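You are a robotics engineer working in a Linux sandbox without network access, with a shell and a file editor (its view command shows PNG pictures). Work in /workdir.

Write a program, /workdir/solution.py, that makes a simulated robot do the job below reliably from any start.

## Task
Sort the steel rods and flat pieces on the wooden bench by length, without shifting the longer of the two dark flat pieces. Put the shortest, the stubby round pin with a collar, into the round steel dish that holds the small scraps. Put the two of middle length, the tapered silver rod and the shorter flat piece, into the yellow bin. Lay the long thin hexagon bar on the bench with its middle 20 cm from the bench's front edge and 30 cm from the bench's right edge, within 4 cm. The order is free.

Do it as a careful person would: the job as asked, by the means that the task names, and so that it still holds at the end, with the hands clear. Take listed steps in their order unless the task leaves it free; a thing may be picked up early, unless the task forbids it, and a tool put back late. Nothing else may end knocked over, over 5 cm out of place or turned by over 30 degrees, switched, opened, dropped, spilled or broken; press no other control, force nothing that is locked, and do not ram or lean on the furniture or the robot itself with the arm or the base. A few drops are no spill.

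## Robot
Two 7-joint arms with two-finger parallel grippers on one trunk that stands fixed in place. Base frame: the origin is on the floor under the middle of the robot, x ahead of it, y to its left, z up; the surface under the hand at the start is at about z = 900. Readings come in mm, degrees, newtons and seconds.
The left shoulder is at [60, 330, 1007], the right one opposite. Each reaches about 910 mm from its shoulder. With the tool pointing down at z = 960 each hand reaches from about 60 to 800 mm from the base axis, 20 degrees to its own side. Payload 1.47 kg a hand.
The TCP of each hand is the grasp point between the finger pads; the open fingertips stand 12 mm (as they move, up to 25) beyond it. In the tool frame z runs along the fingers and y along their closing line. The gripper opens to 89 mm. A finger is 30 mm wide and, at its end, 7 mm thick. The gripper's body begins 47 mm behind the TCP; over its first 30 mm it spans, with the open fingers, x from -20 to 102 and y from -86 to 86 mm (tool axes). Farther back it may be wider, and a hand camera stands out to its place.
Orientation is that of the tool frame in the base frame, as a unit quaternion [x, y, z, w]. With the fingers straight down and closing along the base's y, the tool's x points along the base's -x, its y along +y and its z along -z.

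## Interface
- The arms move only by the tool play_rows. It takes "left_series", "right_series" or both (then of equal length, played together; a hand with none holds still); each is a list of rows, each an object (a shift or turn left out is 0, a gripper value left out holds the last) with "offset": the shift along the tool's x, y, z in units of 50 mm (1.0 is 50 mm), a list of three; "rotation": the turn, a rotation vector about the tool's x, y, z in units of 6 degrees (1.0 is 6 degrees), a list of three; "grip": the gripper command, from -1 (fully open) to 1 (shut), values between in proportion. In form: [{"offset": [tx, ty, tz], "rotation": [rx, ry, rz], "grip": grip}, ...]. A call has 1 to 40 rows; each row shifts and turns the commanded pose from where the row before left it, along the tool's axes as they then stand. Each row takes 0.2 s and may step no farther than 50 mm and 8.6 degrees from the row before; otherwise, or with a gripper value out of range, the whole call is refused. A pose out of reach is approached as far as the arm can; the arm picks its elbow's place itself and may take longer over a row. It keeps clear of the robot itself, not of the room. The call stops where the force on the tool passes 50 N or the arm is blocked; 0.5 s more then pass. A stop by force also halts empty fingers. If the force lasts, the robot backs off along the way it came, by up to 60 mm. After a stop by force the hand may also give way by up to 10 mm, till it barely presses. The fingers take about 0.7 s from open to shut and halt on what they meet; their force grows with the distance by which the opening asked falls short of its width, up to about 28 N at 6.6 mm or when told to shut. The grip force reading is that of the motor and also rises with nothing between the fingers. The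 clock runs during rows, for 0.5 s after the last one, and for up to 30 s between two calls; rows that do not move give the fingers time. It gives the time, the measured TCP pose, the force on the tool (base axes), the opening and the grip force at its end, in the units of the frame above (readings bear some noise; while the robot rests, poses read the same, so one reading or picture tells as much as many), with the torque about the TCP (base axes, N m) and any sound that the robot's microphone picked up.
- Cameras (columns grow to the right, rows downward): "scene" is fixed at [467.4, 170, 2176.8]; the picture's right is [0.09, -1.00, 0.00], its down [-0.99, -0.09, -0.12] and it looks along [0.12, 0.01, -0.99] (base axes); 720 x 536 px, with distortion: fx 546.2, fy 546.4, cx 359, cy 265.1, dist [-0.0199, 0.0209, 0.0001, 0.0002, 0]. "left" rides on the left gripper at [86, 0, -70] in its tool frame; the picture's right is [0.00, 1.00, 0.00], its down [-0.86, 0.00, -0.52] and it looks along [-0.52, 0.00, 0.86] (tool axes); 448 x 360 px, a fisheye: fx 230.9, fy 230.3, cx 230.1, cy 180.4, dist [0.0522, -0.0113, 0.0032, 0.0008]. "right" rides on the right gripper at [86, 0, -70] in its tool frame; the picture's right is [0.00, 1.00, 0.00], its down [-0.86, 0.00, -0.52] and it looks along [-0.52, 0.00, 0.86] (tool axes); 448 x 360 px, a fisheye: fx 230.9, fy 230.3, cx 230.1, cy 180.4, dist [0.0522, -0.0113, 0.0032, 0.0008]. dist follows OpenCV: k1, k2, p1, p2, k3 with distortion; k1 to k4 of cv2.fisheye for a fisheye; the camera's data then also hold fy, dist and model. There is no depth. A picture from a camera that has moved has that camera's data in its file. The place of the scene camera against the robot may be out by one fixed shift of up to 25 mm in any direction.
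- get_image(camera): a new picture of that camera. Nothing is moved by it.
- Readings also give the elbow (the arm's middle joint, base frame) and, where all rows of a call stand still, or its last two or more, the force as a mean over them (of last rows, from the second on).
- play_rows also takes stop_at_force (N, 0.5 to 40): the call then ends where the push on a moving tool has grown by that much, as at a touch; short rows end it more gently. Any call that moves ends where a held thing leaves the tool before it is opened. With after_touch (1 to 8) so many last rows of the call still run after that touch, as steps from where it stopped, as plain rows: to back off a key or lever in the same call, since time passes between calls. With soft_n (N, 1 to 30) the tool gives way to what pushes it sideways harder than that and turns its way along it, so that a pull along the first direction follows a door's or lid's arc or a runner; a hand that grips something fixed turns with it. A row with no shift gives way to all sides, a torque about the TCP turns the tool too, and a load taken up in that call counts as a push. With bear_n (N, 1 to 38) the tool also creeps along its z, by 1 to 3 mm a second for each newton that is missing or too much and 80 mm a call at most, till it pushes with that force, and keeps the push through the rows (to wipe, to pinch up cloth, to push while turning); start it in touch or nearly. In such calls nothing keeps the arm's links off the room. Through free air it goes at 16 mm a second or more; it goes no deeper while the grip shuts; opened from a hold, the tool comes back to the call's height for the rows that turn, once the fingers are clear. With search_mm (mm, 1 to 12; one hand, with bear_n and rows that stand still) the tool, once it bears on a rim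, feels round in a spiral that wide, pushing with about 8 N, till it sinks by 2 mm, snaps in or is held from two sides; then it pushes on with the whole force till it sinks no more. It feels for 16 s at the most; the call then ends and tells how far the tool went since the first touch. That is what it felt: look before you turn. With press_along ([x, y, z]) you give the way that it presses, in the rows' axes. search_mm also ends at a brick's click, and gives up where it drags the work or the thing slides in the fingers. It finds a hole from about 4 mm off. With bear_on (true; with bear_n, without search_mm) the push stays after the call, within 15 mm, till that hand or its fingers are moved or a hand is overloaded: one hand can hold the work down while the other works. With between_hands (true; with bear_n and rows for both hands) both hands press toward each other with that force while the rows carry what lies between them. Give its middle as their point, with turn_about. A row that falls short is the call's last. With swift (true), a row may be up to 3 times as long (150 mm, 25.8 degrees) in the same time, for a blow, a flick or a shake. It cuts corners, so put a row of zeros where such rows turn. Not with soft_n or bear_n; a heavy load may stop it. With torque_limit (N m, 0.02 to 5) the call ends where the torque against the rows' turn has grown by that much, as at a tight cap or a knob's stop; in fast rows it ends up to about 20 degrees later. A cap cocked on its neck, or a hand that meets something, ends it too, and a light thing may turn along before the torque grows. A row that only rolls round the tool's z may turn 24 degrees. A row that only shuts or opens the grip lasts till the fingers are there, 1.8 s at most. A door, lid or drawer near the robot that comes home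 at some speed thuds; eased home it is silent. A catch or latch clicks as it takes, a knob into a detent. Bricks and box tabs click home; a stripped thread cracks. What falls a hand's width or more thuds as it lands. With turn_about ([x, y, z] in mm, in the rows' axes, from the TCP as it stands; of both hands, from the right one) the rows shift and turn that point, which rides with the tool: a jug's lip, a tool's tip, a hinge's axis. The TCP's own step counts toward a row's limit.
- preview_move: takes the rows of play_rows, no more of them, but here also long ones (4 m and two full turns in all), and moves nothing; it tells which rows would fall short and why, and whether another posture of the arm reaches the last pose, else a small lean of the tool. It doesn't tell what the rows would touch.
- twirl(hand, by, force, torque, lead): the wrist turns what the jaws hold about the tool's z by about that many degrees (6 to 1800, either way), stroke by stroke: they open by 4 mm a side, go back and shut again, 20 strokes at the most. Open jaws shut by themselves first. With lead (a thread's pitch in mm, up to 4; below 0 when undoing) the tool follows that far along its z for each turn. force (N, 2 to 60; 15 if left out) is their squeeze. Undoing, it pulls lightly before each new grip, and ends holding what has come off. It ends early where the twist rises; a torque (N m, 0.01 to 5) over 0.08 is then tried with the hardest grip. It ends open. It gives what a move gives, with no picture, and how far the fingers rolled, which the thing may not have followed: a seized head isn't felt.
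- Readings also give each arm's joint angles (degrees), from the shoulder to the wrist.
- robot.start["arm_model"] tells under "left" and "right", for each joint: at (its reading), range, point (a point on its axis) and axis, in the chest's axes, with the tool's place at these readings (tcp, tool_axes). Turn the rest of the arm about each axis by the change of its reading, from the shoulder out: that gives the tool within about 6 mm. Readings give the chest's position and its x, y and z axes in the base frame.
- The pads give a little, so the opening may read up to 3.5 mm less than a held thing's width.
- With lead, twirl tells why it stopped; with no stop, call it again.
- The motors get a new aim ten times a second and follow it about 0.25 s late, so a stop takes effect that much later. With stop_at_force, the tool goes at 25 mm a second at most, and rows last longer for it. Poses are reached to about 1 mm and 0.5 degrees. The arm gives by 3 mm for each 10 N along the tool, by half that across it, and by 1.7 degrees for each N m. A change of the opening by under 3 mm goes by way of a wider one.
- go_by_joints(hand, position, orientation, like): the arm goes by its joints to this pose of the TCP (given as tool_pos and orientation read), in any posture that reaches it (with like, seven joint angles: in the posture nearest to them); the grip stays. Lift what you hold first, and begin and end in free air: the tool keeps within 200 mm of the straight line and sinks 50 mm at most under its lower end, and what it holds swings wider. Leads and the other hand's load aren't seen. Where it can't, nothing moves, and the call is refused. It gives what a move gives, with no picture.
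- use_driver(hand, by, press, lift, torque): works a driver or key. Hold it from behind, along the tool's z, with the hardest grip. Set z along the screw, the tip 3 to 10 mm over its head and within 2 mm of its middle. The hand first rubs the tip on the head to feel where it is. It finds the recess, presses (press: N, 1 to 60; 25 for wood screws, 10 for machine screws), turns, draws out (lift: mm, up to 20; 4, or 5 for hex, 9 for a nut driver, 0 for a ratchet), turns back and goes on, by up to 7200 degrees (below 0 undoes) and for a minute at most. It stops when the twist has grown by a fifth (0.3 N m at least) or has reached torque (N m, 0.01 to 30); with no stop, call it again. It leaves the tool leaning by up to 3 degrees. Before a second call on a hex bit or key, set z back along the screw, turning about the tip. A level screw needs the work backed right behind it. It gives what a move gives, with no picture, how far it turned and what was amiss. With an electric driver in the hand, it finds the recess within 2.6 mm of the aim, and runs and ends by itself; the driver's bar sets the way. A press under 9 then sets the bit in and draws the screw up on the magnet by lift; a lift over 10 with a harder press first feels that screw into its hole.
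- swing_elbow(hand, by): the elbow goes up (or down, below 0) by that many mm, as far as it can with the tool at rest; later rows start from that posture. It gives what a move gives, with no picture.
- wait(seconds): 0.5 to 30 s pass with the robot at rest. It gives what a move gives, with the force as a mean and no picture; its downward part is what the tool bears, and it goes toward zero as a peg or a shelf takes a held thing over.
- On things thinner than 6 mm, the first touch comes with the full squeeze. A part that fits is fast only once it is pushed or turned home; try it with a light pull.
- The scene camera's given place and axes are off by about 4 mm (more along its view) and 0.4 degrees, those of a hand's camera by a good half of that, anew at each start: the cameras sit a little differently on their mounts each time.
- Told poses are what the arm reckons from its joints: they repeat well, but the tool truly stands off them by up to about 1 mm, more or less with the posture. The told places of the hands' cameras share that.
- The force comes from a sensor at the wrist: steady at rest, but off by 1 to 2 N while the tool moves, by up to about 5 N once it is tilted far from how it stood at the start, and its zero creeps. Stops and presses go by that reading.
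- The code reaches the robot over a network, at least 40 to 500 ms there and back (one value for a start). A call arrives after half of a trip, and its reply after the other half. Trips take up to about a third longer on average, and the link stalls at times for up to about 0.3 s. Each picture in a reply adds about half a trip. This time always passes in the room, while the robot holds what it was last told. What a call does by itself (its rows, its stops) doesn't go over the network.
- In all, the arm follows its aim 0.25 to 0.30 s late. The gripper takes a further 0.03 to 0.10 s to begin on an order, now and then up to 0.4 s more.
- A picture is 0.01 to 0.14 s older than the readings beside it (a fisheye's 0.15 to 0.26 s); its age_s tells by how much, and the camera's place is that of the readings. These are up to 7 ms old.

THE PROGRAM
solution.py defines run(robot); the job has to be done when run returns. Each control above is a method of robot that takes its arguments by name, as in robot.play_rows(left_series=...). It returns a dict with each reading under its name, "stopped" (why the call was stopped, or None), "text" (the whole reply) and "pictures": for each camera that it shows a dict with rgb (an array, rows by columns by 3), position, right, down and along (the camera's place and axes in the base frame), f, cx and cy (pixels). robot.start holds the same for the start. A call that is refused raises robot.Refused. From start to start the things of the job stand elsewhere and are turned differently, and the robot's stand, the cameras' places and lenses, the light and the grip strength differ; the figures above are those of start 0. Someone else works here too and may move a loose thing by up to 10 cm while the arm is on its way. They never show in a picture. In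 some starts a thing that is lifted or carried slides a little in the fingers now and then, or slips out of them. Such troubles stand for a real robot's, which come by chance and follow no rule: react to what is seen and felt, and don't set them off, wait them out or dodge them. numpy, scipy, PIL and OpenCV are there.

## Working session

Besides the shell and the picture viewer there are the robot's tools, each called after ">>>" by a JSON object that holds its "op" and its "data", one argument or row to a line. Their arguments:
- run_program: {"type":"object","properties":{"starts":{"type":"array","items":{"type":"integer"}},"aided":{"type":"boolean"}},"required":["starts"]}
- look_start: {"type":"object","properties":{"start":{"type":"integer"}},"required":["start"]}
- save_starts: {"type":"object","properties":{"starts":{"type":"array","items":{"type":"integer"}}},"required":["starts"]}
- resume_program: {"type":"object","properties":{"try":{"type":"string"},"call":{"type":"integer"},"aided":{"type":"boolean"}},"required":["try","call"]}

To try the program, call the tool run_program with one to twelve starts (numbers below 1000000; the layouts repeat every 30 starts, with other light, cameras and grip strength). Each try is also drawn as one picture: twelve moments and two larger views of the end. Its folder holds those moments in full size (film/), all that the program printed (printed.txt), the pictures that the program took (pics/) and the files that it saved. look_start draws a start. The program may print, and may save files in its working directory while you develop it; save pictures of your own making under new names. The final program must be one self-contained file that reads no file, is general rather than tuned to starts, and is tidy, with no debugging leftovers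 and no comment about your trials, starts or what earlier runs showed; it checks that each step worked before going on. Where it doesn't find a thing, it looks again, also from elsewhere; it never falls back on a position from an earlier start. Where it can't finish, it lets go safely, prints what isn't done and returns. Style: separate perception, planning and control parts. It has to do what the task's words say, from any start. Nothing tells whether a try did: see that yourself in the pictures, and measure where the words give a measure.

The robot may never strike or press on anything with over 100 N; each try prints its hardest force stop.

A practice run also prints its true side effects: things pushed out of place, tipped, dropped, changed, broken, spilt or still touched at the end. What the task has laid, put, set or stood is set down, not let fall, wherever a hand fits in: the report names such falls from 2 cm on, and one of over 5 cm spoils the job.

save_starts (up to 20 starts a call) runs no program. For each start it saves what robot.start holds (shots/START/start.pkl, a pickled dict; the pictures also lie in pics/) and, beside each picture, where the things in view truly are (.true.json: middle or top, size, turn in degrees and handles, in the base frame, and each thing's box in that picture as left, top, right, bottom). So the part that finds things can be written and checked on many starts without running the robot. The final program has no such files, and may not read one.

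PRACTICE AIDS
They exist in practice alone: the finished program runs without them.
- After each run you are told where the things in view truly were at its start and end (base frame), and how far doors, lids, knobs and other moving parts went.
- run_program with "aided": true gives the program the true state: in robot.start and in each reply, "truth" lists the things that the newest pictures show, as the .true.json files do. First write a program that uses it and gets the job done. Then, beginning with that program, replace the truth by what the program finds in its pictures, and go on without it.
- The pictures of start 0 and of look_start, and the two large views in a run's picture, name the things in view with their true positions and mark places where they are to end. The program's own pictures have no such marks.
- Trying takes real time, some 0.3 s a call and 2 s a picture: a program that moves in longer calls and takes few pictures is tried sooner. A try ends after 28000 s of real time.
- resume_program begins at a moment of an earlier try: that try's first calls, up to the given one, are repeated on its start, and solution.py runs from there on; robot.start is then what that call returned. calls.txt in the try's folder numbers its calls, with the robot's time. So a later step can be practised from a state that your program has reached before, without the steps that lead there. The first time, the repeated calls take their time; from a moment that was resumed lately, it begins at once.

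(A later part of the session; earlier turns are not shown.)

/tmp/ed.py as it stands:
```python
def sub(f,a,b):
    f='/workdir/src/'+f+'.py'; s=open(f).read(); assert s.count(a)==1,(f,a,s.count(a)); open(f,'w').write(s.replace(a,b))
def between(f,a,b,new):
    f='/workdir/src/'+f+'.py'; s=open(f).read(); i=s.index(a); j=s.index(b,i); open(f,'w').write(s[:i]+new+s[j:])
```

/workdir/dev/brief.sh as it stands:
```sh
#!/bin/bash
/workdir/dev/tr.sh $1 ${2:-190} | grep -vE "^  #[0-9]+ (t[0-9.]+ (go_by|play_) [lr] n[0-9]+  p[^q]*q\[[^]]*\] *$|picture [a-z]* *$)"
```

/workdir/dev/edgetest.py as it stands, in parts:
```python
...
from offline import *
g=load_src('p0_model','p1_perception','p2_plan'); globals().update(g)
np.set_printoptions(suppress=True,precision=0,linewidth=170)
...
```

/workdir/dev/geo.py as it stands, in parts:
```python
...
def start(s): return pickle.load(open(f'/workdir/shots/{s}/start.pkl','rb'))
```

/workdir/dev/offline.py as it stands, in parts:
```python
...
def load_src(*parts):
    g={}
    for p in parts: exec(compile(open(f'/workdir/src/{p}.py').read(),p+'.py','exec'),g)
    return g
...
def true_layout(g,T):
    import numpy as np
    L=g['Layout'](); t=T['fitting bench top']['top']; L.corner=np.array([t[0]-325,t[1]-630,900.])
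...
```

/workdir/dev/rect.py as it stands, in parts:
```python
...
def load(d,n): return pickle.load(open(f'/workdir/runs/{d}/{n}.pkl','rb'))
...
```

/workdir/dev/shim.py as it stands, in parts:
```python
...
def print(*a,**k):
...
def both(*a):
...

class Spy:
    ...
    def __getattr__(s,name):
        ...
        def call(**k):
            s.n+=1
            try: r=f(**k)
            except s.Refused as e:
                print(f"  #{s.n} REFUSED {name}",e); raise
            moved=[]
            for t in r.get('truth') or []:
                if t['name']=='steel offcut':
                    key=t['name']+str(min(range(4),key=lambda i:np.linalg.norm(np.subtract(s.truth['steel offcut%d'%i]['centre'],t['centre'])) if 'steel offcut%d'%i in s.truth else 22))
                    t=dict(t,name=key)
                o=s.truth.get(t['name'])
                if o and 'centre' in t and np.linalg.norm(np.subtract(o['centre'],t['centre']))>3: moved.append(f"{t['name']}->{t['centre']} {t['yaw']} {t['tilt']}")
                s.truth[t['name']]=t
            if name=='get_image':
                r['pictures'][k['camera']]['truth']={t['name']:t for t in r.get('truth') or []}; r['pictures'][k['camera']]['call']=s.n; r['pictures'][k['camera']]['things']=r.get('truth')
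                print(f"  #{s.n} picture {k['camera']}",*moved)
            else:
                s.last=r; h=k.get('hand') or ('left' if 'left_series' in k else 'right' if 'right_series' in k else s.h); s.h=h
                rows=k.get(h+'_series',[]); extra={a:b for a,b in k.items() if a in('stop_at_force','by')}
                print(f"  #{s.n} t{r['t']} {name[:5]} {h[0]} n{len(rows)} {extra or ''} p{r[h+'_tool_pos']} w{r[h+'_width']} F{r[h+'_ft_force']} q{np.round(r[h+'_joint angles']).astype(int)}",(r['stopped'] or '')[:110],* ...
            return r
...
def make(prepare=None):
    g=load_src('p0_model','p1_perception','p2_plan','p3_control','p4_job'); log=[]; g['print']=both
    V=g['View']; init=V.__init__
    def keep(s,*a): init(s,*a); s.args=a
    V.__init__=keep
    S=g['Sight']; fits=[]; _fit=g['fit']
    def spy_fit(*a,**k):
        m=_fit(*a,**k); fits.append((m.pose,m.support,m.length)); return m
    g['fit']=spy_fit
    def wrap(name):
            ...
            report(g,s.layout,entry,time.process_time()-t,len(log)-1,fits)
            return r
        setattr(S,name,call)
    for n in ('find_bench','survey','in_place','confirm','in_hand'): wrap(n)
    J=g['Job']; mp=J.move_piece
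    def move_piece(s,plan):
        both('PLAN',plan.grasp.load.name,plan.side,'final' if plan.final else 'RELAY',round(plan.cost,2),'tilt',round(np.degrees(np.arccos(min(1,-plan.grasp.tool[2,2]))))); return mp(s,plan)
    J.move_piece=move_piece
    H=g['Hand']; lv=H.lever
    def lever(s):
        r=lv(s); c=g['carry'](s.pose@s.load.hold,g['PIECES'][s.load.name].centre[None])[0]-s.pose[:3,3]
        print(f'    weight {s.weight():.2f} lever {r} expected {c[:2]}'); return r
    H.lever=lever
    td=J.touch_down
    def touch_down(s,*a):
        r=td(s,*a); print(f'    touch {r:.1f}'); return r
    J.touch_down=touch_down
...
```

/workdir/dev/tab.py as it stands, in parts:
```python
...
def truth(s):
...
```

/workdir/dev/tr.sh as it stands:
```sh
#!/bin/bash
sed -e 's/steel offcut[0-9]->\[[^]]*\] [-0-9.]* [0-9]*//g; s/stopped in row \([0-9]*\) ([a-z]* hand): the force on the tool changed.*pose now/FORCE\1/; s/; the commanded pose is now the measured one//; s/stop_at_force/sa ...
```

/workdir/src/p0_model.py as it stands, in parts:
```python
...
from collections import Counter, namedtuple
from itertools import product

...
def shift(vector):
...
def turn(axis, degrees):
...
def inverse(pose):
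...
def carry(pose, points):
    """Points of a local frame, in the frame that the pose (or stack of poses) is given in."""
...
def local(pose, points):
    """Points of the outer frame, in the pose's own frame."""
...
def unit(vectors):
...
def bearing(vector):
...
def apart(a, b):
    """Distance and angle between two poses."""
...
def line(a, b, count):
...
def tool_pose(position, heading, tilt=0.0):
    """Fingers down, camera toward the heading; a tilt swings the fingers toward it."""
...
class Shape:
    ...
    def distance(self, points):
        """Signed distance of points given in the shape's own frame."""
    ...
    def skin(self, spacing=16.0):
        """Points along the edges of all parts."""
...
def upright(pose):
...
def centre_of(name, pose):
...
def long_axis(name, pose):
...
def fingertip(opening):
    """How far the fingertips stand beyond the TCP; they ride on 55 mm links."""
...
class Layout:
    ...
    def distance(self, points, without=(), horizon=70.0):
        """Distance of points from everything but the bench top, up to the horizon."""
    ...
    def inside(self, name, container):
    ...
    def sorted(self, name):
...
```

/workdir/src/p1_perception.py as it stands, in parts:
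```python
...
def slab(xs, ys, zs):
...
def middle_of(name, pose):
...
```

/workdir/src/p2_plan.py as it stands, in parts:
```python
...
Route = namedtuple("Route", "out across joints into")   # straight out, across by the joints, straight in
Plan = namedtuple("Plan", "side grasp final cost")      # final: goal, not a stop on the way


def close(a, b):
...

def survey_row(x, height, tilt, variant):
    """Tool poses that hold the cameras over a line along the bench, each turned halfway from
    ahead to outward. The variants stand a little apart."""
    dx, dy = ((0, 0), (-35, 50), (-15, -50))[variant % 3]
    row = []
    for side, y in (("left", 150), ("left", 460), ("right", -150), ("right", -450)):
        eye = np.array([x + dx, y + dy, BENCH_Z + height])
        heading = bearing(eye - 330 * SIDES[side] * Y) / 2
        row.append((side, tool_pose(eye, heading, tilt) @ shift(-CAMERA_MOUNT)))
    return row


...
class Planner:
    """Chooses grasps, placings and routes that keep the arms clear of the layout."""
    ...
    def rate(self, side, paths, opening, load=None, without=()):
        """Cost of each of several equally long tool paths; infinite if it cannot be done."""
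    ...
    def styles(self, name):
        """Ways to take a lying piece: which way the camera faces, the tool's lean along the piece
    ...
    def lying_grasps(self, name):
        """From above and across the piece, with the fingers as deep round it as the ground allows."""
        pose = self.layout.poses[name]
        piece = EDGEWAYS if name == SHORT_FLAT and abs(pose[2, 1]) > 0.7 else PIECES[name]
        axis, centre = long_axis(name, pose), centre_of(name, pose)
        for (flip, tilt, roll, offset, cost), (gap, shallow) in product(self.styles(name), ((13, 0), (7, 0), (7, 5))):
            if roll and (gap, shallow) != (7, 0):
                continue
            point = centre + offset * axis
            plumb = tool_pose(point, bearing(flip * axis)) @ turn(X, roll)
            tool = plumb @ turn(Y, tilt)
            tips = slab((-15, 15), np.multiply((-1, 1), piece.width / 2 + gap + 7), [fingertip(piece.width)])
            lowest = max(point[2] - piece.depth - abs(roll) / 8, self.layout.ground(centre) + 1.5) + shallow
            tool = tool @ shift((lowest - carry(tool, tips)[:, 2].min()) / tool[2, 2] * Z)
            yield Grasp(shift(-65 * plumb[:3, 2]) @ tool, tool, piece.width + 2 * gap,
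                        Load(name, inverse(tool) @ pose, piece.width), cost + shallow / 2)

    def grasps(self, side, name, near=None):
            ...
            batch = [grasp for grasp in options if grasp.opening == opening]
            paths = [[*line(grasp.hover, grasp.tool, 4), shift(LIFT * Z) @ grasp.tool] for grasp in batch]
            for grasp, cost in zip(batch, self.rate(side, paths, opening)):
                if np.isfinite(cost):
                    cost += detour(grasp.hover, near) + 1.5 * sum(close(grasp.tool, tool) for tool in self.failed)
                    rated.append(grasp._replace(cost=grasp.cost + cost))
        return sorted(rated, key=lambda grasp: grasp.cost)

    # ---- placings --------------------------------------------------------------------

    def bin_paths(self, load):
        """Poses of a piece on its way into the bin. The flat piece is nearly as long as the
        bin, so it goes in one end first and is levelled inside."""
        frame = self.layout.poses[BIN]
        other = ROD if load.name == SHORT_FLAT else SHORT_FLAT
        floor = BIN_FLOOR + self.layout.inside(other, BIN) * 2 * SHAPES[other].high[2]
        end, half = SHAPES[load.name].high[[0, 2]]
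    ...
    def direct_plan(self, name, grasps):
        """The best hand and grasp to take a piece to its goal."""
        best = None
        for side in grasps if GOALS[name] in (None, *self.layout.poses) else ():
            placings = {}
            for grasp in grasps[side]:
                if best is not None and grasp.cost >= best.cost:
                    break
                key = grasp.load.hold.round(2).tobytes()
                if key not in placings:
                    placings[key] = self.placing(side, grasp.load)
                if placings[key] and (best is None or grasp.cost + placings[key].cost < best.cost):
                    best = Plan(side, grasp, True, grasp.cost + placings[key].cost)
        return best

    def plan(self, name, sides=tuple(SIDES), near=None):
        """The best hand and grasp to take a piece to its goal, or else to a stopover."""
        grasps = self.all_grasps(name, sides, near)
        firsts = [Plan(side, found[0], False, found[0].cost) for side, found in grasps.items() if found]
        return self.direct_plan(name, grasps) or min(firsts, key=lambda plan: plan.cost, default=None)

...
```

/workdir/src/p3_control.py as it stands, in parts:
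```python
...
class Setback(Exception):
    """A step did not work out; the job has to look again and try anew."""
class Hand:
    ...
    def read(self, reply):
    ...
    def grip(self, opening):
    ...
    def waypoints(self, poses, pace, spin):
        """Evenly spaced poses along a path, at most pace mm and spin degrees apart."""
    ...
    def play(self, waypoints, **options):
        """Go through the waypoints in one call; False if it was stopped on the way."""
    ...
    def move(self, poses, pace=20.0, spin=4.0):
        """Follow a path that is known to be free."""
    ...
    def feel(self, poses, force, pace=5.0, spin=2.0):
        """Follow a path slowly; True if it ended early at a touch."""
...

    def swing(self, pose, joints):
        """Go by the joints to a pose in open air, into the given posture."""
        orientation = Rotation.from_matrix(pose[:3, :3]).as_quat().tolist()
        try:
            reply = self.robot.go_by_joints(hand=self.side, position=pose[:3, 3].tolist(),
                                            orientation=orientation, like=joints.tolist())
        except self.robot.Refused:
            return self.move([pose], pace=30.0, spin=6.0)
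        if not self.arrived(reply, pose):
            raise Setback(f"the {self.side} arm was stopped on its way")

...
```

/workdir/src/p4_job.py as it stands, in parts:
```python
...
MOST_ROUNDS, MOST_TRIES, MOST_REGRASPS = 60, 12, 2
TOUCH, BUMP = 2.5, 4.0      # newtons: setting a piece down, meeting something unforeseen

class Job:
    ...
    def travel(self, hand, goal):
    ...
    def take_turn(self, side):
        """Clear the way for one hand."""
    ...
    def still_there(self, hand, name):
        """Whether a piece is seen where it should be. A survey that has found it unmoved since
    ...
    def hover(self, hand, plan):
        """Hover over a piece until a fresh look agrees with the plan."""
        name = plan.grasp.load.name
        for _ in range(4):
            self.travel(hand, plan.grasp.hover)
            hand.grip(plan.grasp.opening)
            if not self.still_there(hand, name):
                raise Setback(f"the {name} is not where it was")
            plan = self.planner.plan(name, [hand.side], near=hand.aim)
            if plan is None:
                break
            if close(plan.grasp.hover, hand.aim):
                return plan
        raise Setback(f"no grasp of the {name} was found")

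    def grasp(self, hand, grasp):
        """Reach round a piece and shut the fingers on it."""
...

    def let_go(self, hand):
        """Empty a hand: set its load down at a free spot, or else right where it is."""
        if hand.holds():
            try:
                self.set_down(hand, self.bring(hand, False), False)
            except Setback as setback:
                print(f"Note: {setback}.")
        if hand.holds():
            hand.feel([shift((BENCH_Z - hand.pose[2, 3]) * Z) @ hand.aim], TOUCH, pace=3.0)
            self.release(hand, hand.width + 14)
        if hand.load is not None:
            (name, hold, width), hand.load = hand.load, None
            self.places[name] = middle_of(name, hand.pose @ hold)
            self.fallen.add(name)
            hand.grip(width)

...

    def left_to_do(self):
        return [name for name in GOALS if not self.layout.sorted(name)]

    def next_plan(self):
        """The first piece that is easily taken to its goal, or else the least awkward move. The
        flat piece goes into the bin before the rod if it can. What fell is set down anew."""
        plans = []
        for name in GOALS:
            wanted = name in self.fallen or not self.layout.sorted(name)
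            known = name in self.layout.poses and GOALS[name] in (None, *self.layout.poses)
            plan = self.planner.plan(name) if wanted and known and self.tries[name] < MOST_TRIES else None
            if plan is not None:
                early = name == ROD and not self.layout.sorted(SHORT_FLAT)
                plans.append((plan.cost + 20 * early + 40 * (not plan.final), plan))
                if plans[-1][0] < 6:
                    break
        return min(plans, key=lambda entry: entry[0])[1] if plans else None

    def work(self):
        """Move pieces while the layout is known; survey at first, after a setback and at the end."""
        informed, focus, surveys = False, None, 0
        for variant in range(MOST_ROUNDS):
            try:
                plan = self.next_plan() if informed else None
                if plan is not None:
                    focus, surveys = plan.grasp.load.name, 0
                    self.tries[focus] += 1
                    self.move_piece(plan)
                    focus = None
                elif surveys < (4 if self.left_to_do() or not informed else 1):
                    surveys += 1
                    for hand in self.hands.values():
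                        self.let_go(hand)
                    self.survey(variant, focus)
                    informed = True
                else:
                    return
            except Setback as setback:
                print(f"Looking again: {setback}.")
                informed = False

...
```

View /workdir/v/landed.png

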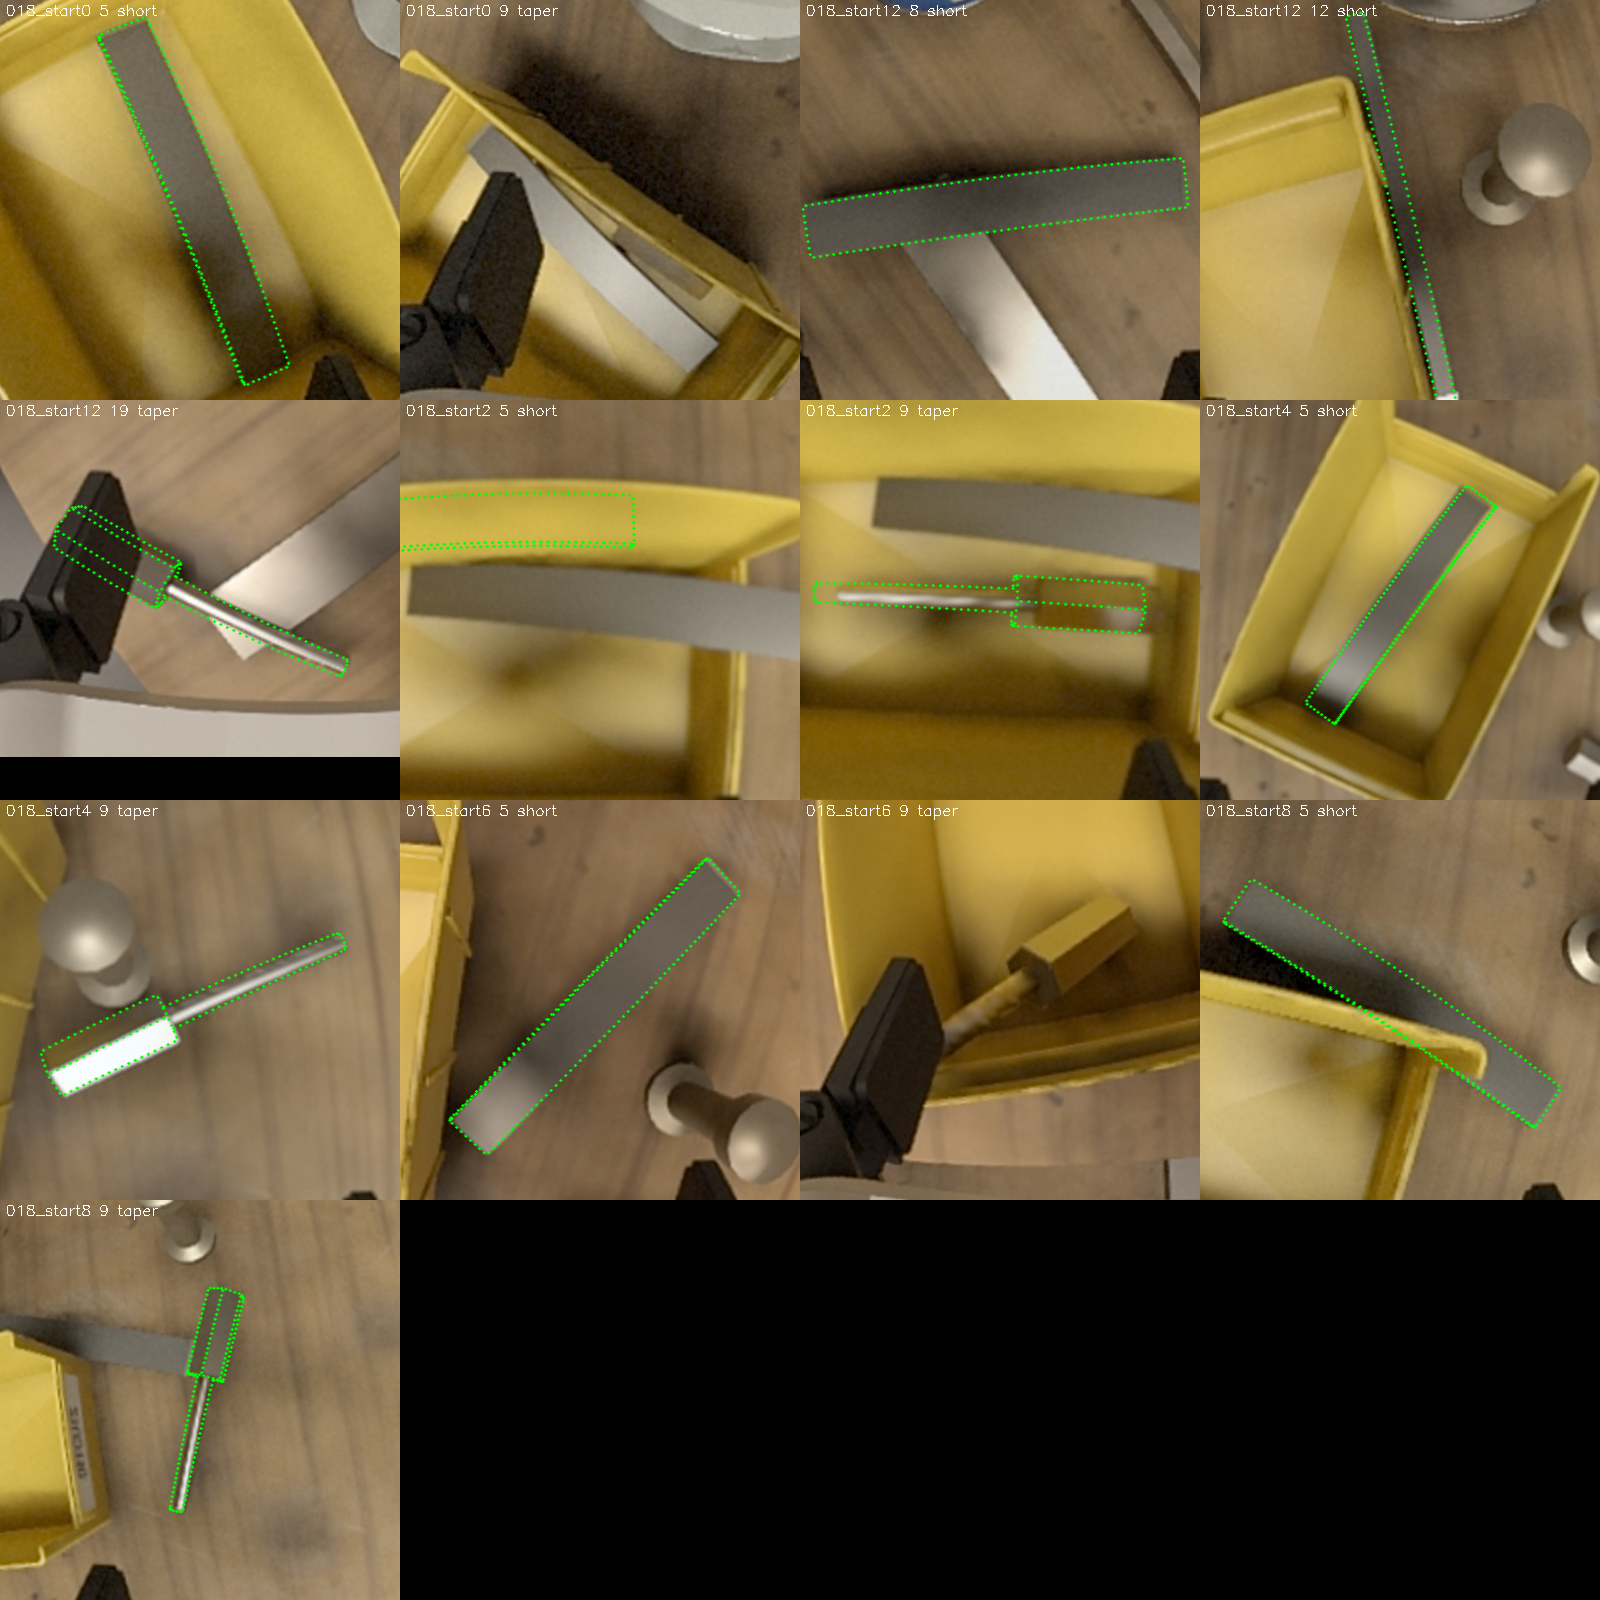

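```bash
cd /workdir; mkdir -p /tmp/src_v2; cp src/* /tmp/src_v2/; PYTHONPATH=/tmp python - <<'E'
from ed import *
sub('p2_plan','''Plan = namedtuple("Plan", "side grasp final cost")      # final: goal, not a stop on the way
''','''Plan = namedtuple("Plan", "side grasp final cost")      # final: goal, not a stop on the way
Drag = namedtuple("Drag", "side name path cost")        # path: from hovering, along on the piece, to hovering
''')
sub('p2_plan','''def survey_row(''','''def pressing(heading, tilt, roll):
    """The pose of a leaning tool whose shut fingertips touch the origin."""
    tool = tool_pose((0, 0, 0), heading, tilt) @ turn(X, roll)
    tips = carry(tool, slab((-15, 15), (-7, 7), [fingertip(0.0)]))
    return shift(-tips[tips[:, 2] < tips[:, 2].min() + 1].mean(axis=0)) @ tool


def survey_row(''')
sub('p2_plan','''        """From above and across the piece, with the fingers as deep round it as the ground allows."""
''','''        """From above and across the piece, with the fingers as deep round it as the ground allows.
        In the bin the hand only fits on the middle line, barely open."""
''')
sub('p2_plan','''        for (flip, tilt, roll, offset, cost), (gap, shallow) in product(self.styles(name), ((13, 0), (7, 0), (7, 5))):
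            if roll and (gap, shallow) != (7, 0):
                continue
            point = centre + offset * axis
''','''        in_bin = self.layout.inside(name, BIN)
        fits = ((5, 0), (5, 5)) if in_bin else ((13, 0), (7, 0), (7, 5))
        for (flip, tilt, roll, offset, cost), (gap, shallow) in product(self.styles(name), fits):
            if roll and (gap, shallow) != (7, 0):
                continue
            point = centre + offset * axis
''')
sub('p2_plan','''            yield Grasp(shift(-65 * plumb[:3, 2]) @ tool, tool, piece.width + 2 * gap,
                        Load(name, inverse(tool) @ pose, piece.width), cost + shallow / 2)
''','''            load = Load(name, inverse(tool) @ pose, piece.width)
            if in_bin:
                tool = shift(self.to_middle_line(tool[:3, 3] - 45 * tool[:3, 2])) @ tool
            hover = shift(-(BIN_RIM if in_bin else 65) * plumb[:3, 2]) @ tool
            yield Grasp(hover, tool, piece.width + 2 * gap, load, cost + shallow / 2)

    def to_middle_line(self, point):
        frame = self.layout.poses[BIN]
        return -local(frame, point)[1] * frame[:3, 1]
''')
sub('p2_plan','''    # ---- placings ---''','''    # ---- drags, for a piece that lies too close to something to be gripped -------------

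    def strokes(self, name):
        """Series of shifts that bring a piece to where it can be gripped, the shortest first.
        In the bin it is drawn past the middle line and back, to part it from its neighbour."""
        pose = self.layout.poses[name]
        if self.layout.inside(name, BIN):
            inward = self.to_middle_line(centre_of(name, pose))
            yield [inward + 14 * unit(inward), inward]
            return
        for length, direction in product((40, 65, 90), range(0, 360, 30)):
            stroke = length * turn(Z, direction)[:3, 0]
            swept = carry(line(pose, shift(stroke) @ pose, 6), SHAPES[name].skin())
            gaps = self.layout.distance(swept, without=(name,)).min(axis=1)
            inland = (centre_of(name, pose) + stroke - self.layout.corner)[:2].min() > EDGE_ROOM / 2
            if inland and gaps[1:].min() > min(gaps[0], 5) and gaps[-1] > 12:
                self.layout.poses[name] = shift(stroke) @ pose
                grasps = [grasp for side in SIDES for grasp in self.grasps(side, name)]
                self.layout.poses[name] = pose
                if any(grasp.cost < 3 for grasp in grasps):
                    yield [stroke]

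    def drag_along(self, side, name, points, heading):
        """The fingertips' way over some points, with the tool leaning at each as the room demands."""
        leans = list(product((0, -15, 15, -30, 30, -45, 45), (0, -8, 8, -17, 17, -26, 26, -40, 40)))
        tools, path = np.array([pressing(heading, tilt, roll) for tilt, roll in leans]), []
        for point in points:
            costs = self.rate(side, (shift(point) @ tools)[:, None], 0.0, without=PIECES)
            costs += [(apart(tool, path[-1] if path else tools[0])[1] / 40) ** 2 for tool in tools]
            if np.isinf(costs.min()):
                return None
            path.append(shift(point) @ tools[costs.argmin()])
        up = shift((BIN_RIM if self.layout.inside(name, BIN) else 65) * Z)
        path = [up @ path[0], *path, up @ path[-1]]
        cost = self.rate(side, [np.vstack([line(a, b, 4) for a, b in zip(path, path[1:])])], 0.0, without=PIECES)[0]
        return Drag(side, name, path, cost + (1 + path[1][2, 2]) * 4) if np.isfinite(cost) else None

    def drag(self, name):
        """The best way to press on a lying piece, as near its centre as can be, and draw it along."""
        pose = self.layout.poses[name]
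        axis, centre = long_axis(name, pose), centre_of(name, pose)
        offsets = {PIN: () if upright(pose) else (0,), ROD: (0, -30)}.get(name, (0, -40, 40, -75, 75))
        for stroke, offset in product(list(islice(self.strokes(name), 3)), offsets):
            plumb = centre + offset * axis + np.arange(40)[:, None] * Z
            top = plumb[np.argmax(SHAPES[name].distance(local(pose, plumb)) > 0)]
            drags = [self.drag_along(side, name, top + np.array([0 * Z, *stroke]), bearing(axis) + swing)
                     for side, swing in product(SIDES, range(0, 360, 45))]
            if any(drags):
                return min(filter(None, drags), key=lambda drag: drag.cost)
        return None

    # ---- placings ---''')
sub('p0_model','from itertools import product','from itertools import islice, product')
E
cat > dev/dragtest.py <<'E'
"""Plans for a piece at various offsets in the bin, and at the landing places that were logged."""
import sys,time; sys.path.insert(0,'/workdir/dev')
import numpy as np
from offline import *
g=load_src('p0_model','p1_perception','p2_plan'); globals().update(g)
np.set_printoptions(suppress=True,precision=0,linewidth=170)
tl=lambda t:round(np.degrees(np.arccos(min(1,-t[2,2]))))
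for s in range(int(sys.argv[1]),30,int(sys.argv[2])):
    st=start(s); L=true_layout(g,truth(s)); P=Planner({side:Arm(st,side) for side in SIDES},L); del L.poses[PIN]; B=L.poses[BIN]; rng=np.random.default_rng(s)
    for N in (SHORT_FLAT,ROD):
        rest=POSTURES[N][0].rest; f=turn(Z,180*rng.integers(2)); out=f'{s} {N[:5]} '
        cases=[(f'y{y}',B@shift((0,y,4))@f@rest) for y in (3,20,-38,54)]+[('out',B@shift((rng.uniform(-50,50),-93,0))@f@rest)]
        if N==SHORT_FLAT: cases+=[('prop0',B@shift((45,2,49))@turn(Y,-21)),('prop40',B@shift((45,40,49))@turn(Y,-21)),('edge',B@shift((-60,-81.5,0))@FLAT_ON_EDGE)]
        for tag,pose in cases:
            L.poses[N]=pose; t=time.time(); p=P.plan(N)
            if p: out+=f"| {tag} grasp{'' if p.final else ' RELAY'} {p.cost:.0f} "
            else:
                d=P.drag(N); out+=f'| {tag} '+('NONE ' if d is None else f"drag {d.cost:.0f} {[tl(x) for x in d.path[1:-1]]} ")+f'{time.time()-t:.0f}s '
        del L.poses[N]; print(out,flush=True)
E
export OMP_NUM_THREADS=1; (python dev/dragtest.py 0 6 > /tmp/e0 2>&1 & python dev/dragtest.py 2 7 > /tmp/e1 2>&1; wait); cat /tmp/e0 /tmp/e1
```

```text
0 short | y3 grasp 9 | y20 drag 2 [17, 8, 0] 1s | y-38 drag 4 [26, 8, 0] 1s | y54 grasp 7 | out drag 2 [48, 39] 3s | prop0 grasp 9 | prop40 drag 1 [0, 0, 0] 1s | edge drag 1 [39, 34] 4s 
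0 taper | y3 grasp 8 | y20 drag 1 [17, 23, 17] 1s | y-38 drag 1 [30, 23, 17] 1s | y54 grasp 6 | out drag 2 [48, 34] 3s 
6 short | y3 grasp 9 | y20 drag 2 [17, 8, 0] 1s | y-38 drag 4 [26, 8, 0] 1s | y54 grasp 7 | out NONE 1s | prop0 grasp 10 | prop40 drag 1 [0, 0, 0] 1s | edge drag 1 [39, 34] 5s 
6 taper | y3 grasp 8 | y20 drag 0 [17, 17, 0] 1s | y-38 drag 1 [30, 23, 17] 1s | y54 grasp 6 | out drag 1 [40, 40] 4s 
12 short | y3 grasp 10 | y20 drag 2 [23, 17, 15] 1s | y-38 drag 4 [31, 23, 15] 1s | y54 grasp 8 | out drag 1 [40, 40] 2s | prop0 grasp 9 | prop40 drag 1 [0, 0, 0] 1s | edge NONE 1s 
12 taper | y3 grasp 9 | y20 drag 1 [23, 23, 15] 2s | y-38 drag 2 [31, 23, 17] 1s | y54 grasp 8 | out drag 1 [40, 40] 2s 
18 short | y3 grasp 9 | y20 drag 2 [17, 8, 0] 1s | y-38 drag 4 [26, 8, 0] 1s | y54 grasp 7 | out drag 4 [40, 40] 3s | prop0 grasp 9 | prop40 drag 1 [0, 8, 8] 1s | edge drag 1 [42, 42] 4s 
18 taper | y3 grasp 7 | y20 drag 1 [17, 17, 0] 1s | y-38 drag 2 [31, 23, 17] 1s | y54 grasp 6 | out drag 1 [40, 26] 2s 
24 short | y3 grasp 10 | y20 drag 2 [23, 17, 15] 1s | y-38 drag 4 [31, 23, 15] 1s | y54 grasp 7 | out drag 5 [40, 26] 3s | prop0 grasp 9 | prop40 drag 1 [0, 0, 0] 1s | edge drag 4 [57, 57] 5s 
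24 taper | y3 grasp 7 | y20 drag 1 [23, 23, 15] 1s | y-38 drag 2 [31, 23, 17] 1s | y54 grasp 6 | out drag 5 [40, 40] 2s 
2 short | y3 grasp 9 | y20 drag 2 [17, 8, 0] 1s | y-38 drag 4 [26, 8, 0] 1s | y54 grasp 7 | out NONE 1s | prop0 grasp 9 | prop40 drag 1 [0, 0, 0] 2s | edge drag 2 [30, 34] 4s 
2 taper | y3 grasp 7 | y20 drag 1 [17, 17, 0] 1s | y-38 drag 2 [31, 23, 17] 1s | y54 grasp 6 | out NONE 1s 
9 short | y3 grasp 9 | y20 drag 2 [17, 8, 0] 1s | y-38 drag 4 [26, 8, 0] 1s | y54 grasp 7 | out drag 4 [40, 40] 3s | prop0 grasp 9 | prop40 drag 1 [0, 0, 0] 1s | edge drag 1 [39, 39] 5s 
9 taper | y3 grasp 7 | y20 drag 0 [17, 17, 0] 1s | y-38 drag 1 [30, 23, 17] 1s | y54 grasp 6 | out drag 3 [48, 39] 3s 
16 short | y3 grasp 10 | y20 drag 2 [23, 17, 15] 1s | y-38 drag 4 [26, 8, 0] 1s | y54 grasp 7 | out NONE 1s | prop0 grasp 9 | prop40 drag 1 [0, 0, 0] 1s | edge drag 1 [39, 31] 4s 
16 taper | y3 grasp 7 | y20 drag 0 [17, 17, 0] 1s | y-38 drag 2 [26, 17, 0] 1s | y54 grasp 6 | out NONE 1s 
23 short | y3 grasp 9 | y20 drag 2 [23, 17, 15] 1s | y-38 drag 4 [26, 8, 0] 1s | y54 grasp 7 | out NONE 2s | prop0 grasp 9 | prop40 drag 1 [0, 0, 0] 1s | edge drag 8 [31, 31] 5s 
23 taper | y3 grasp 7 | y20 drag 0 [17, 17, 0] 1s | y-38 drag 2 [26, 17, 0] 1s | y54 grasp 6 | out drag 2 [42, 34] 3s 
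```

```bash
cd /workdir; PYTHONPATH=/tmp python - <<'E'
from ed import *
sub('p2_plan','''            if in_bin:
                tool = shift(self.to_middle_line(tool[:3, 3] - 45 * tool[:3, 2])) @ tool
            hover = shift(-(BIN_RIM if in_bin else 65) * plumb[:3, 2]) @ tool
            yield Grasp(hover, tool, piece.width + 2 * gap, load, cost + shallow / 2)
''','''            aside = self.to_middle_line(tool[:3, 3] - 45 * tool[:3, 2]) if in_bin else np.zeros(3)
            if np.linalg.norm(aside) < gap:
                hover = shift(aside - (BIN_RIM if in_bin else 65) * plumb[:3, 2]) @ tool
                yield Grasp(hover, shift(aside) @ tool, piece.width + 2 * gap, load, cost + shallow / 2)
''')
sub('p2_plan','''Plan = namedtuple("Plan", "side grasp final cost")      # final: goal, not a stop on the way
Drag = namedtuple("Drag", "side name path cost")        # path: from hovering, along on the piece, to hovering
''','''Plan = namedtuple("Plan", "side name grasp final cost")  # final: goal, not a stop on the way
Drag = namedtuple("Drag", "side name path stroke cost")  # path: from hovering, along on the piece, to hovering
''')
sub('p2_plan','Plan(side, grasp, True,','Plan(side, name, grasp, True,')
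sub('p2_plan','Plan(side, found[0], False,','Plan(side, name, found[0], False,')
sub('p2_plan','''        return Drag(side, name, path, cost + (1 + path[1][2, 2]) * 4) if np.isfinite(cost) else None''',
'''        cost += 4 * (1 + path[1][2, 2])
        return Drag(side, name, path, points[-1] - points[0], cost) if np.isfinite(cost) else None''')
sub('p3_control','''    def swing(self, pose, joints):''','''    def wipe(self, poses, force):
        """Follow a level path slowly, pressing down with a steady force."""
        self.play(self.waypoints(poses, 3.0, 1.5), bear_n=force, press_along=(-self.aim[2, :3]).tolist())

    def swing(self, pose, joints):''')
sub('p4_job','''TOUCH, BUMP = 2.5, 4.0      # newtons: setting a piece down, meeting something unforeseen''',
'''TOUCH, BUMP, PRESS = 2.5, 4.0, 12.0     # newtons: setting a piece down, meeting something unforeseen, dragging''')
sub('p4_job','''        name = plan.grasp.load.name
        for _ in range(4):''','''        name = plan.name
        for _ in range(4):''')
sub('p4_job','''    def let_go(self, hand):''','''    def drag_piece(self, drag):
        """Press the shut fingertips on a piece and draw it along."""
        hand, name, (hover, *along, away) = self.take_turn(drag.side), drag.name, drag.path
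        self.travel(hand, hover)
        if not self.still_there(hand, name):
            raise Setback(f"the {name} is not where it was")
        hand.grip(0.0)
        hand.feel([along[0], shift(-6 * Z) @ along[0]], BUMP, pace=3.0)
        above = hand.pose[2, 3] - along[0][2, 3]
        if not -5 < above < 8:
            hand.move([hover], pace=12.0)
            raise Setback(f"the {name} was not met as planned")
        hand.wipe([shift(above * Z) @ pose for pose in along[1:]], PRESS)
        hand.move([shift(12 * Z) @ along[-1], away], pace=12.0)
        self.layout.poses[name] = shift(drag.stroke) @ self.layout.poses[name]
        self.places[name] = middle_of(name, self.layout.poses[name])

    def let_go(self, hand):''')
between('p4_job','    def left_to_do(self):','    def work(self):','''    def left_to_do(self):
        """Pieces that are not at their goals, or that fell there and have to be set down anew."""
        return [name for name in GOALS if name in self.fallen or not self.layout.sorted(name)]

    def next_plan(self):
        """The first piece that is easily taken to its goal, or else the least awkward move. The
        flat piece goes into the bin before the rod if it can."""
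        plans, names = [], self.left_to_do()
        for name in names:
            known = name in self.layout.poses and GOALS[name] in (None, *self.layout.poses)
            plan = known and self.tries[name] < MOST_TRIES and (self.planner.plan(name) or self.planner.drag(name))
            if plan:
                early = name == ROD and SHORT_FLAT in names
                direct = self.layout.sorted(name) or isinstance(plan, Plan) and plan.final
                plans.append((plan.cost + 20 * early + 40 * (not direct), plan))
                if plans[-1][0] < 6:
                    break
        return min(plans, key=lambda entry: entry[0])[1] if plans else None

''')
sub('p4_job','''                    focus, surveys = plan.grasp.load.name, 0
                    self.tries[focus] += 1
                    self.move_piece(plan)
                    focus = None
''','''                    focus, surveys = plan.name, 0
                    self.tries[focus] += 1
                    if isinstance(plan, Drag):
                        self.drag_piece(plan)
                        informed = False
                    else:
                        self.move_piece(plan)
                        focus = None
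''')
s=open('/workdir/dev/shim.py').read()
s=s.replace("    H=g['Hand']; lv=H.lever","""    dp=J.drag_piece
    def drag_piece(s,d):
        both('DRAG',d.name,d.side,d.stroke,round(d.cost,2),'tilts',[round(np.degrees(np.arccos(min(1,-t[2,2])))) for t in d.path[1:-1]]); return dp(s,d)
    J.drag_piece=drag_piece
    H=g['Hand']; lv=H.lever""").replace("('stop_at_force','by')","('stop_at_force','by','bear_n')")
open('/workdir/dev/shim.py','w').write(s)
s=open('/workdir/dev/drops.py').read()
s+='''
def resumed(*fallen, skip=('PIN','HEX_BAR')):
    """Go on from a moment after a drop."""
    def prepare(g):
        J = g['Job']; init = J.__init__; ltd = J.left_to_do
        def job_init(s, robot):
            init(s, robot); s.fallen.update(g[n] for n in fallen)
        J.__init__ = job_init; J.left_to_do = lambda s: [n for n in ltd(s) if n not in [g[k] for k in skip]]
        sv = J.survey
        def survey(s, variant, focus):
            first = s.layout.corner is None; sv(s, variant, focus)
            if first:
                for n in fallen: s.places.setdefault(g[n], s.layout.poses[g['BIN']][:3, 3])
        J.survey = survey
    return make(prepare)
'''
open('/workdir/dev/drops.py','w').write(s)
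E
cat > solution.py <<'E'
import sys
sys.path.insert(0,'/workdir/dev')
import drops
run=drops.resumed('SHORT_FLAT',skip=('PIN','HEX_BAR','ROD'))
E
for r in runs/018*; do echo $r; grep -A4 "HARNESS" $r/trace.txt | grep -E "HARN|wait" | cut -c1-60; done
```

```text
runs/018_start0
HARNESS DROP shorter flat piece [ 568.  603. 1119.]
  #58 t122.5 wait l n0  p[566.7, 621.4, 1140.0] w0.0 F[-0.2,
HARNESS DROP tapered rod [ 546.  552. 1098.]
  #108 t222.8 wait l n0  p[537.5, 550.4, 1112.8] w0.0 F[-0.3
runs/018_start12
HARNESS DROP shorter flat piece [ 533.  197. 1095.]
  #147 t287.1 wait l n0  p[510.4, 217.3, 1135.6] w0.0 F[-0.1
HARNESS DROP tapered rod [ 403.  136. 1082.]
  #255 t485.7 wait l n0  p[390.5, 188.4, 1097.0] w0.0 F[0.0,
runs/018_start2
HARNESS DROP shorter flat piece [ 608.  309. 1101.]
  #56 t131.4 wait l n0  p[590.9, 327.9, 1124.6] w0.0 F[0.2, 
HARNESS DROP tapered rod [ 581.  353. 1127.]
  #114 t259.6 wait l n0  p[575.7, 320.2, 1144.7] w0.0 F[0.2,
runs/018_start4
HARNESS DROP shorter flat piece [ 563.  358. 1112.]
  #53 t98.8 wait l n0  p[547.9, 386.4, 1136.4] w0.0 F[0.1, 0
HARNESS DROP tapered rod [ 509.  245. 1067.]
  #105 t191.7 wait l n0  p[508.9, 301.9, 1091.6] w0.0 F[-0.3
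runs/018_start6
HARNESS DROP shorter flat piece [ 479.  416. 1092.]
  #45 t102.8 wait l n0  p[475.7, 447.3, 1117.2] w0.0 F[-0.3,
HARNESS DROP tapered rod [ 414.  480. 1068.]
  #101 t223.4 wait l n0  p[375.1, 505.6, 1081.3] w0.0 F[0.4,
runs/018_start8
HARNESS DROP shorter flat piece [ 472.  376. 1095.]
  #46 t97.4 wait l n0  p[453.9, 400.9, 1119.2] w0.0 F[-0.1, 
HARNESS DROP tapered rod [ 405.  405. 1103.]
  #104 t207.8 wait l n0  p[386.5, 389.6, 1125.6] w0.0 F[-0.2
```

>>> {"op": "resume_program", "data": {
  "try": "018_start0",
  "call": 58,
  "aided": true
}}

```text
start 0: the program ran to its end; ended at 507 s after 176 calls; force stops 0; side effects: burr bar was dropped, not set down; sawn flat bar was let fall 18 cm into its place; picture: runs/019_start0/film.png
truly, at the start (base frame, mm): locating pin middle [565.0, 280.0, 955.0], turned 102.0 degrees; scrap dish middle [866.0, 313.0, 921.0], turned -173.0 degrees; drift pin middle [320.0, 375.0, 914.0], turned 87.0 degrees; offcut bin middle [561.0, 608.0, 962.0], turned 148.0 degrees; sawn flat bar middle [553.0, 109.0, 912.0], turned -90.0 degrees; hexagon bar middle [501.0, -133.0, 910.0], turned -158.0 degrees; fitting bench top top [625.0, 80.0, 900.0], turned -90.0 degrees; flat bar middle [520.0, 140.0, 904.0], turned -180.0 degrees
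truly, at the end (base frame, mm): locating pin middle [565.0, 280.0, 955.0], turned 102.0 degrees; scrap dish middle [866.0, 313.0, 921.0], turned -173.0 degrees; drift pin middle [320.0, 375.0, 914.0], turned 87.0 degrees; offcut bin middle [573.0, 601.0, 962.0], turned 146.0 degrees; sawn flat bar middle [574.0, 600.0, 909.0], turned 57.0 degrees; hexagon bar middle [501.0, -133.0, 910.0], turned -158.0 degrees; fitting bench top top [625.0, 80.0, 900.0], turned -90.0 degrees; flat bar middle [520.0, 140.0, 904.0], turned -180.0 degrees; vice jaw middle [305.0, 820.0, 970.0], slid to -0.0 (shut 0.0, open 80.0); vice screw bar middle [230.0, 820.0, 946.0], turned to -0.0 degrees (shut 0.0, open 200.0)
truly, parts that move: vice jaw slides from 0 (shut) to 80 (open) mm: -0 at the start, -0 to -0 on the way, -0 at the end; vice screw bar turns from 0 (shut) to 200 (open) degrees: -0 at the start, -0 to -0 on the way, -0 at the end; right fitting bench drawer slides from 0 (shut) to 415 (open) mm: 0 at the start, 0 to 0 on the way, 0 at the end; left fitting bench drawer slides from 0 (shut) to 415 (open) mm: 0 at the start, 0 to 0 on the way, 0 at the end
DRAG shorter flat piece left [-25.6  16.    0. ] 3.33 tilts [23, 17, 15]
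Looking again: the left arm was stopped on its way.
DRAG shorter flat piece left [11.6 -7.3  0. ] 1.45 tilts [17, 23, 17]
Looking again: the left arm was stopped on its way.
PLAN shorter flat piece left final 7.06 tilt 7
Not done: the collared pin was not seen at its goal.
Done: the shorter flat piece is at its goal.
Not done: the tapered rod was not seen at its goal.
Not done: the hexagon bar was not seen at its goal.
```

```bash
cd /workdir; r=$(ls runs | tail -1); dev/brief.sh $r 220 | grep -vE "^        (longer|scrap|hexa|colla|taper)"
```

```text
    [0] find_bench 0.2s [ 298.5 -551.5  900. ]
    [1] survey 24.3s 12 views; MISSING []
        yellow  [565. 604. 962.] 58/0 s0.80 err[ 0.6 -0.6 -0.2]
        shorter [586. 581. 909.] 53/0 s0.82 err[-3.1 -5.   0. ]
DRAG shorter flat piece left [-25.6  16.    0. ] 3.33 tilts [23, 17, 15]
    [2] confirm 0.3s True shorter [589. 586. 909.] 53/0 s0.95 err[-0.  -0.4  0. ]
  #46 t219.8 play_ l n40 {'saf': 4.0} p[591.8, 585.2, 948] w0.0 F[-0.1, 0.2, 0.1] q[-20  11  -8 114  19  36  10] 
  #47 t221.5 play_ l n4 {'saf': 4.0} p[592, 585.6, 941.5] w0.0 F[-0.4, 0.4, 0.4] q[-20  12  -8 114  19  35   9] FORCE4 li
  #48 t226.9 play_ l n23 {'bear_n': 12.0} p[563.6, 606.7, 941.4] w0.0 F[-6.9, 1, 15.3] q[-13  12 -15 111  -5  43  30]  sawn flat bar->[553, 610, 909] 68.0 0
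Looking again: the left arm was stopped on its way.
    [3] survey 21.5s 11 views; MISSING []
        yellow  [564. 603. 962.] 58/0 s0.74 err[-1.5 -1.5 -0.5]
        shorter [552. 611. 909.] 69/0 s0.93 err[-1.   0.5  0. ]
DRAG shorter flat piece left [11.6 -7.3  0. ] 1.45 tilts [17, 23, 17]
    [4] confirm 0.2s True shorter [552. 612. 909.] 69/0 s0.97 err[-1.2  1.7  0. ]
  #88 t316.3 play_ l n40 {'saf': 4.0} p[551.5, 617.9, 950.6] w0.0 F[-0.3, 0.4, 0.1] q[-23  16  -2 102 -18  58  54] 
  #89 t318.2 play_ l n4 {'saf': 4.0} p[551.2, 617.7, 941.6] w0.0 F[-0.4, 0.2, 0.3] q[-23  16  -2 103 -19  57  54] FORCE4 li
  #90 t323.6 play_ l n23 {'bear_n': 12.0} p[577.4, 606.2, 941.7] w0.0 F[4.5, -3, 13.3] q[-28  12   0 112  -6  38  44]  offcut bin->[577, 599, 962] 146.0 0 sawn flat bar->[581, 599, 909] 77.0 0
  #91 t326.6 play_ l n11  p[566.3, 611.8, 1054.7] w0.0 F[0.1, 0.3, -0.2] q[-27   7   0  98  -5  59  42]  offcut bin->[573, 601, 962] 146.0 0 sawn flat bar->[575, 602, 909] 79.0 0
Looking again: the left arm was stopped on its way.
    [5] survey 21.6s 11 views; MISSING []
        yellow  [573. 602. 962.] 57/0 s0.77 err[-1.2 -0.6 -0.6]
        shorter [575. 602. 909.] 79/0 s0.78 err[-0.2  0.5  0. ]
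PLAN shorter flat piece left final 7.06 tilt 7
    [6] confirm 0.2s True shorter [574. 602. 909.] 79/0 s0.96 err[-1.3  0.3 -0. ]
  #130 t410.9 play_ l n26 {'saf': 4.0} p[576.6, 611, 931.7] w40.1 F[-0.4, 0.4, 0.3] q[-25  21  -2  97  -6  58  55] 
    [7] confirm 0.2s True shorter [574. 601. 909.] 79/0 s0.84 err[-0.8 -1.2  0.3]
  #133 t414.7 play_ l n6  p[576.4, 611.5, 972.1] w29.9 F[-0.3, 0.2, -5.7] q[-25  19  -2  92  -5  64  54]  sawn flat bar->[575, 602, 949] 79.0 0
    [8] in_hand 0.1s [-12.9   0.   21.4] was [-12.9   0.   21.4] shorter [574. 602. 949.] 79/0 s0.97 err[-0.5 -0.5  1.3]
    weight 5.60 lever [ 7.1 -8.9] expected [ -1.9 -10. ]
  #135 t417.7 play_ l n7  p[576.4, 611.5, 1091.4] w29.9 F[-0.1, 0.1, -5] q[-24  20  -3  72  -5  84  52]  sawn flat bar->[575, 602, 1068] 79.0 0
  #136 t420.2 play_ l n8  p[577, 608, 1111.4] w29.9 F[-0.3, 0.7, -5.2] q[-22   4  -2  98 -17  57  40]  sawn flat bar->[576, 607, 1086] 57.0 20
    [9] in_hand 0.1s [-12.9   0.   21.4] was [-12.9   0.   21.4] shorter [ 576.  606. 1086.] 57/20 s0.96 err[-1.  -0.5  0.5]
    [10] in_place 0.0s True yellow  [575. 601. 962.] 57/0 s0.78 err[ 0.5 -1.2 -0.6]
  #139 t429.8 play_ l n36 {'saf': 4.0} p[579.1, 607.9, 942.7] w29.9 F[-0.4, 0.3, -5.3] q[-26  19  -1  97  -4  57  32]  sawn flat bar->[574, 600, 919] 57.0 0
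  #140 t432.5 play_ l n23 {'saf': 2.5} p[579.7, 608.6, 932.6] w29.9 F[-0.2, 0.1, -4.6] q[-26  20  -1  98  -4  56  32] FORCE10 l sawn flat bar->[575, 600, 909] 57.0 0
  #141 t433.7 wait l n0  p[578.9, 608.7, 932.3] w29.9 F[-0.4, 0.3, -4.5] q[-26  20  -1  98  -4  56  32] 
    touch 1.1
  #143 t436.0 wait l n0  p[579.4, 608.4, 932.4] w29.9 F[-0.9, -0.5, -1.1] q[-26  20  -1  98  -4  56  32] 
  #145 t438.2 wait l n0  p[579.3, 608.8, 932.4] w29.9 F[-1, 0.5, 3] q[-26  20  -1  98  -4  56  32] 
    [11] confirm 0.3s True shorter [573. 602. 909.] 57/0 s0.91 err[-0.8  1.9 -0.1]
    [12] survey 20.9s 8 views; MISSING []
        yellow  [573. 604. 962.] 57/0 s0.81 err[-0.9  1.5 -0.7]
        shorter [573. 601. 909.] 57/0 s0.95 err[-0.8  1.   0. ]
Not done: the collared pin was not seen at its goal.
Done: the shorter flat piece is at its goal.
Not done: the tapered rod was not seen at its goal.
Not done: the hexagon bar was not seen at its goal.
```

```bash
cd /workdir; grep -E "^  #(4[6-9]|50|9[0-2]) " runs/019_start0/trace.txt | cut -c1-260; cat > solution.py <<'E'
import sys
sys.path.insert(0,'/workdir/dev')
import drops, shim
orig=shim.Spy.__getattr__
def ga(s,name):
    f=orig(s,name)
    def call(**k):
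        r=f(**k)
        if 'bear_n' in k: shim.print(r['text'][:900])
        return r
    return call
shim.Spy.__getattr__=ga
run=drops.resumed('SHORT_FLAT',skip=('PIN','HEX_BAR','ROD'))
E
```

```text
  #46 t219.8 play_ l n40 {'stop_at_force': 4.0} p[591.8, 585.2, 948.0] w0.0 F[-0.1, 0.2, 0.1] q[-20  11  -8 114  19  36  10] 
  #47 t221.5 play_ l n4 {'stop_at_force': 4.0} p[592.0, 585.6, 941.5] w0.0 F[-0.4, 0.4, 0.4] q[-20  12  -8 114  19  35   9] stopped in row 4 (left hand): the force on the tool changed by as much as was asked; the commanded pose now li
  #48 t226.9 play_ l n23 {'bear_n': 12.0} p[563.6, 606.7, 941.4] w0.0 F[-6.9, 1.0, 15.3] q[-13  12 -15 111  -5  43  30]  sawn flat bar->[553.0, 610.0, 909.0] 68.0 0
  #49 t229.9 play_ l n11  p[564.1, 603.3, 1057.4] w0.0 F[0.0, 0.1, -0.1] q[-12   8 -15  98  -6  61  29] 
  #50 t231.5 go_by l n0  p[574.9, 330.5, 1144.4] w0.0 F[-0.4, 0.4, 0.0] q[  4  -7   0 102  -9  67  27] 
  #90 t323.6 play_ l n23 {'bear_n': 12.0} p[577.4, 606.2, 941.7] w0.0 F[4.5, -3.0, 13.3] q[-28  12   0 112  -6  38  44]  offcut bin->[577.0, 599.0, 962.0] 146.0 0 sawn flat bar->[581.0, 599.0, 909.0] 77.0 0
  #91 t326.6 play_ l n11  p[566.3, 611.8, 1054.7] w0.0 F[0.1, 0.3, -0.2] q[-27   7   0  98  -5  59  42]  offcut bin->[573.0, 601.0, 962.0] 146.0 0 sawn flat bar->[575.0, 602.0, 909.0] 79.0 0
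  #92 t329.0 go_by l n0  p[544.6, 380.8, 1135.5] w0.0 F[0.0, 0.2, 0.0] q[ -4 -13   0 110  -5  64  30] 
```

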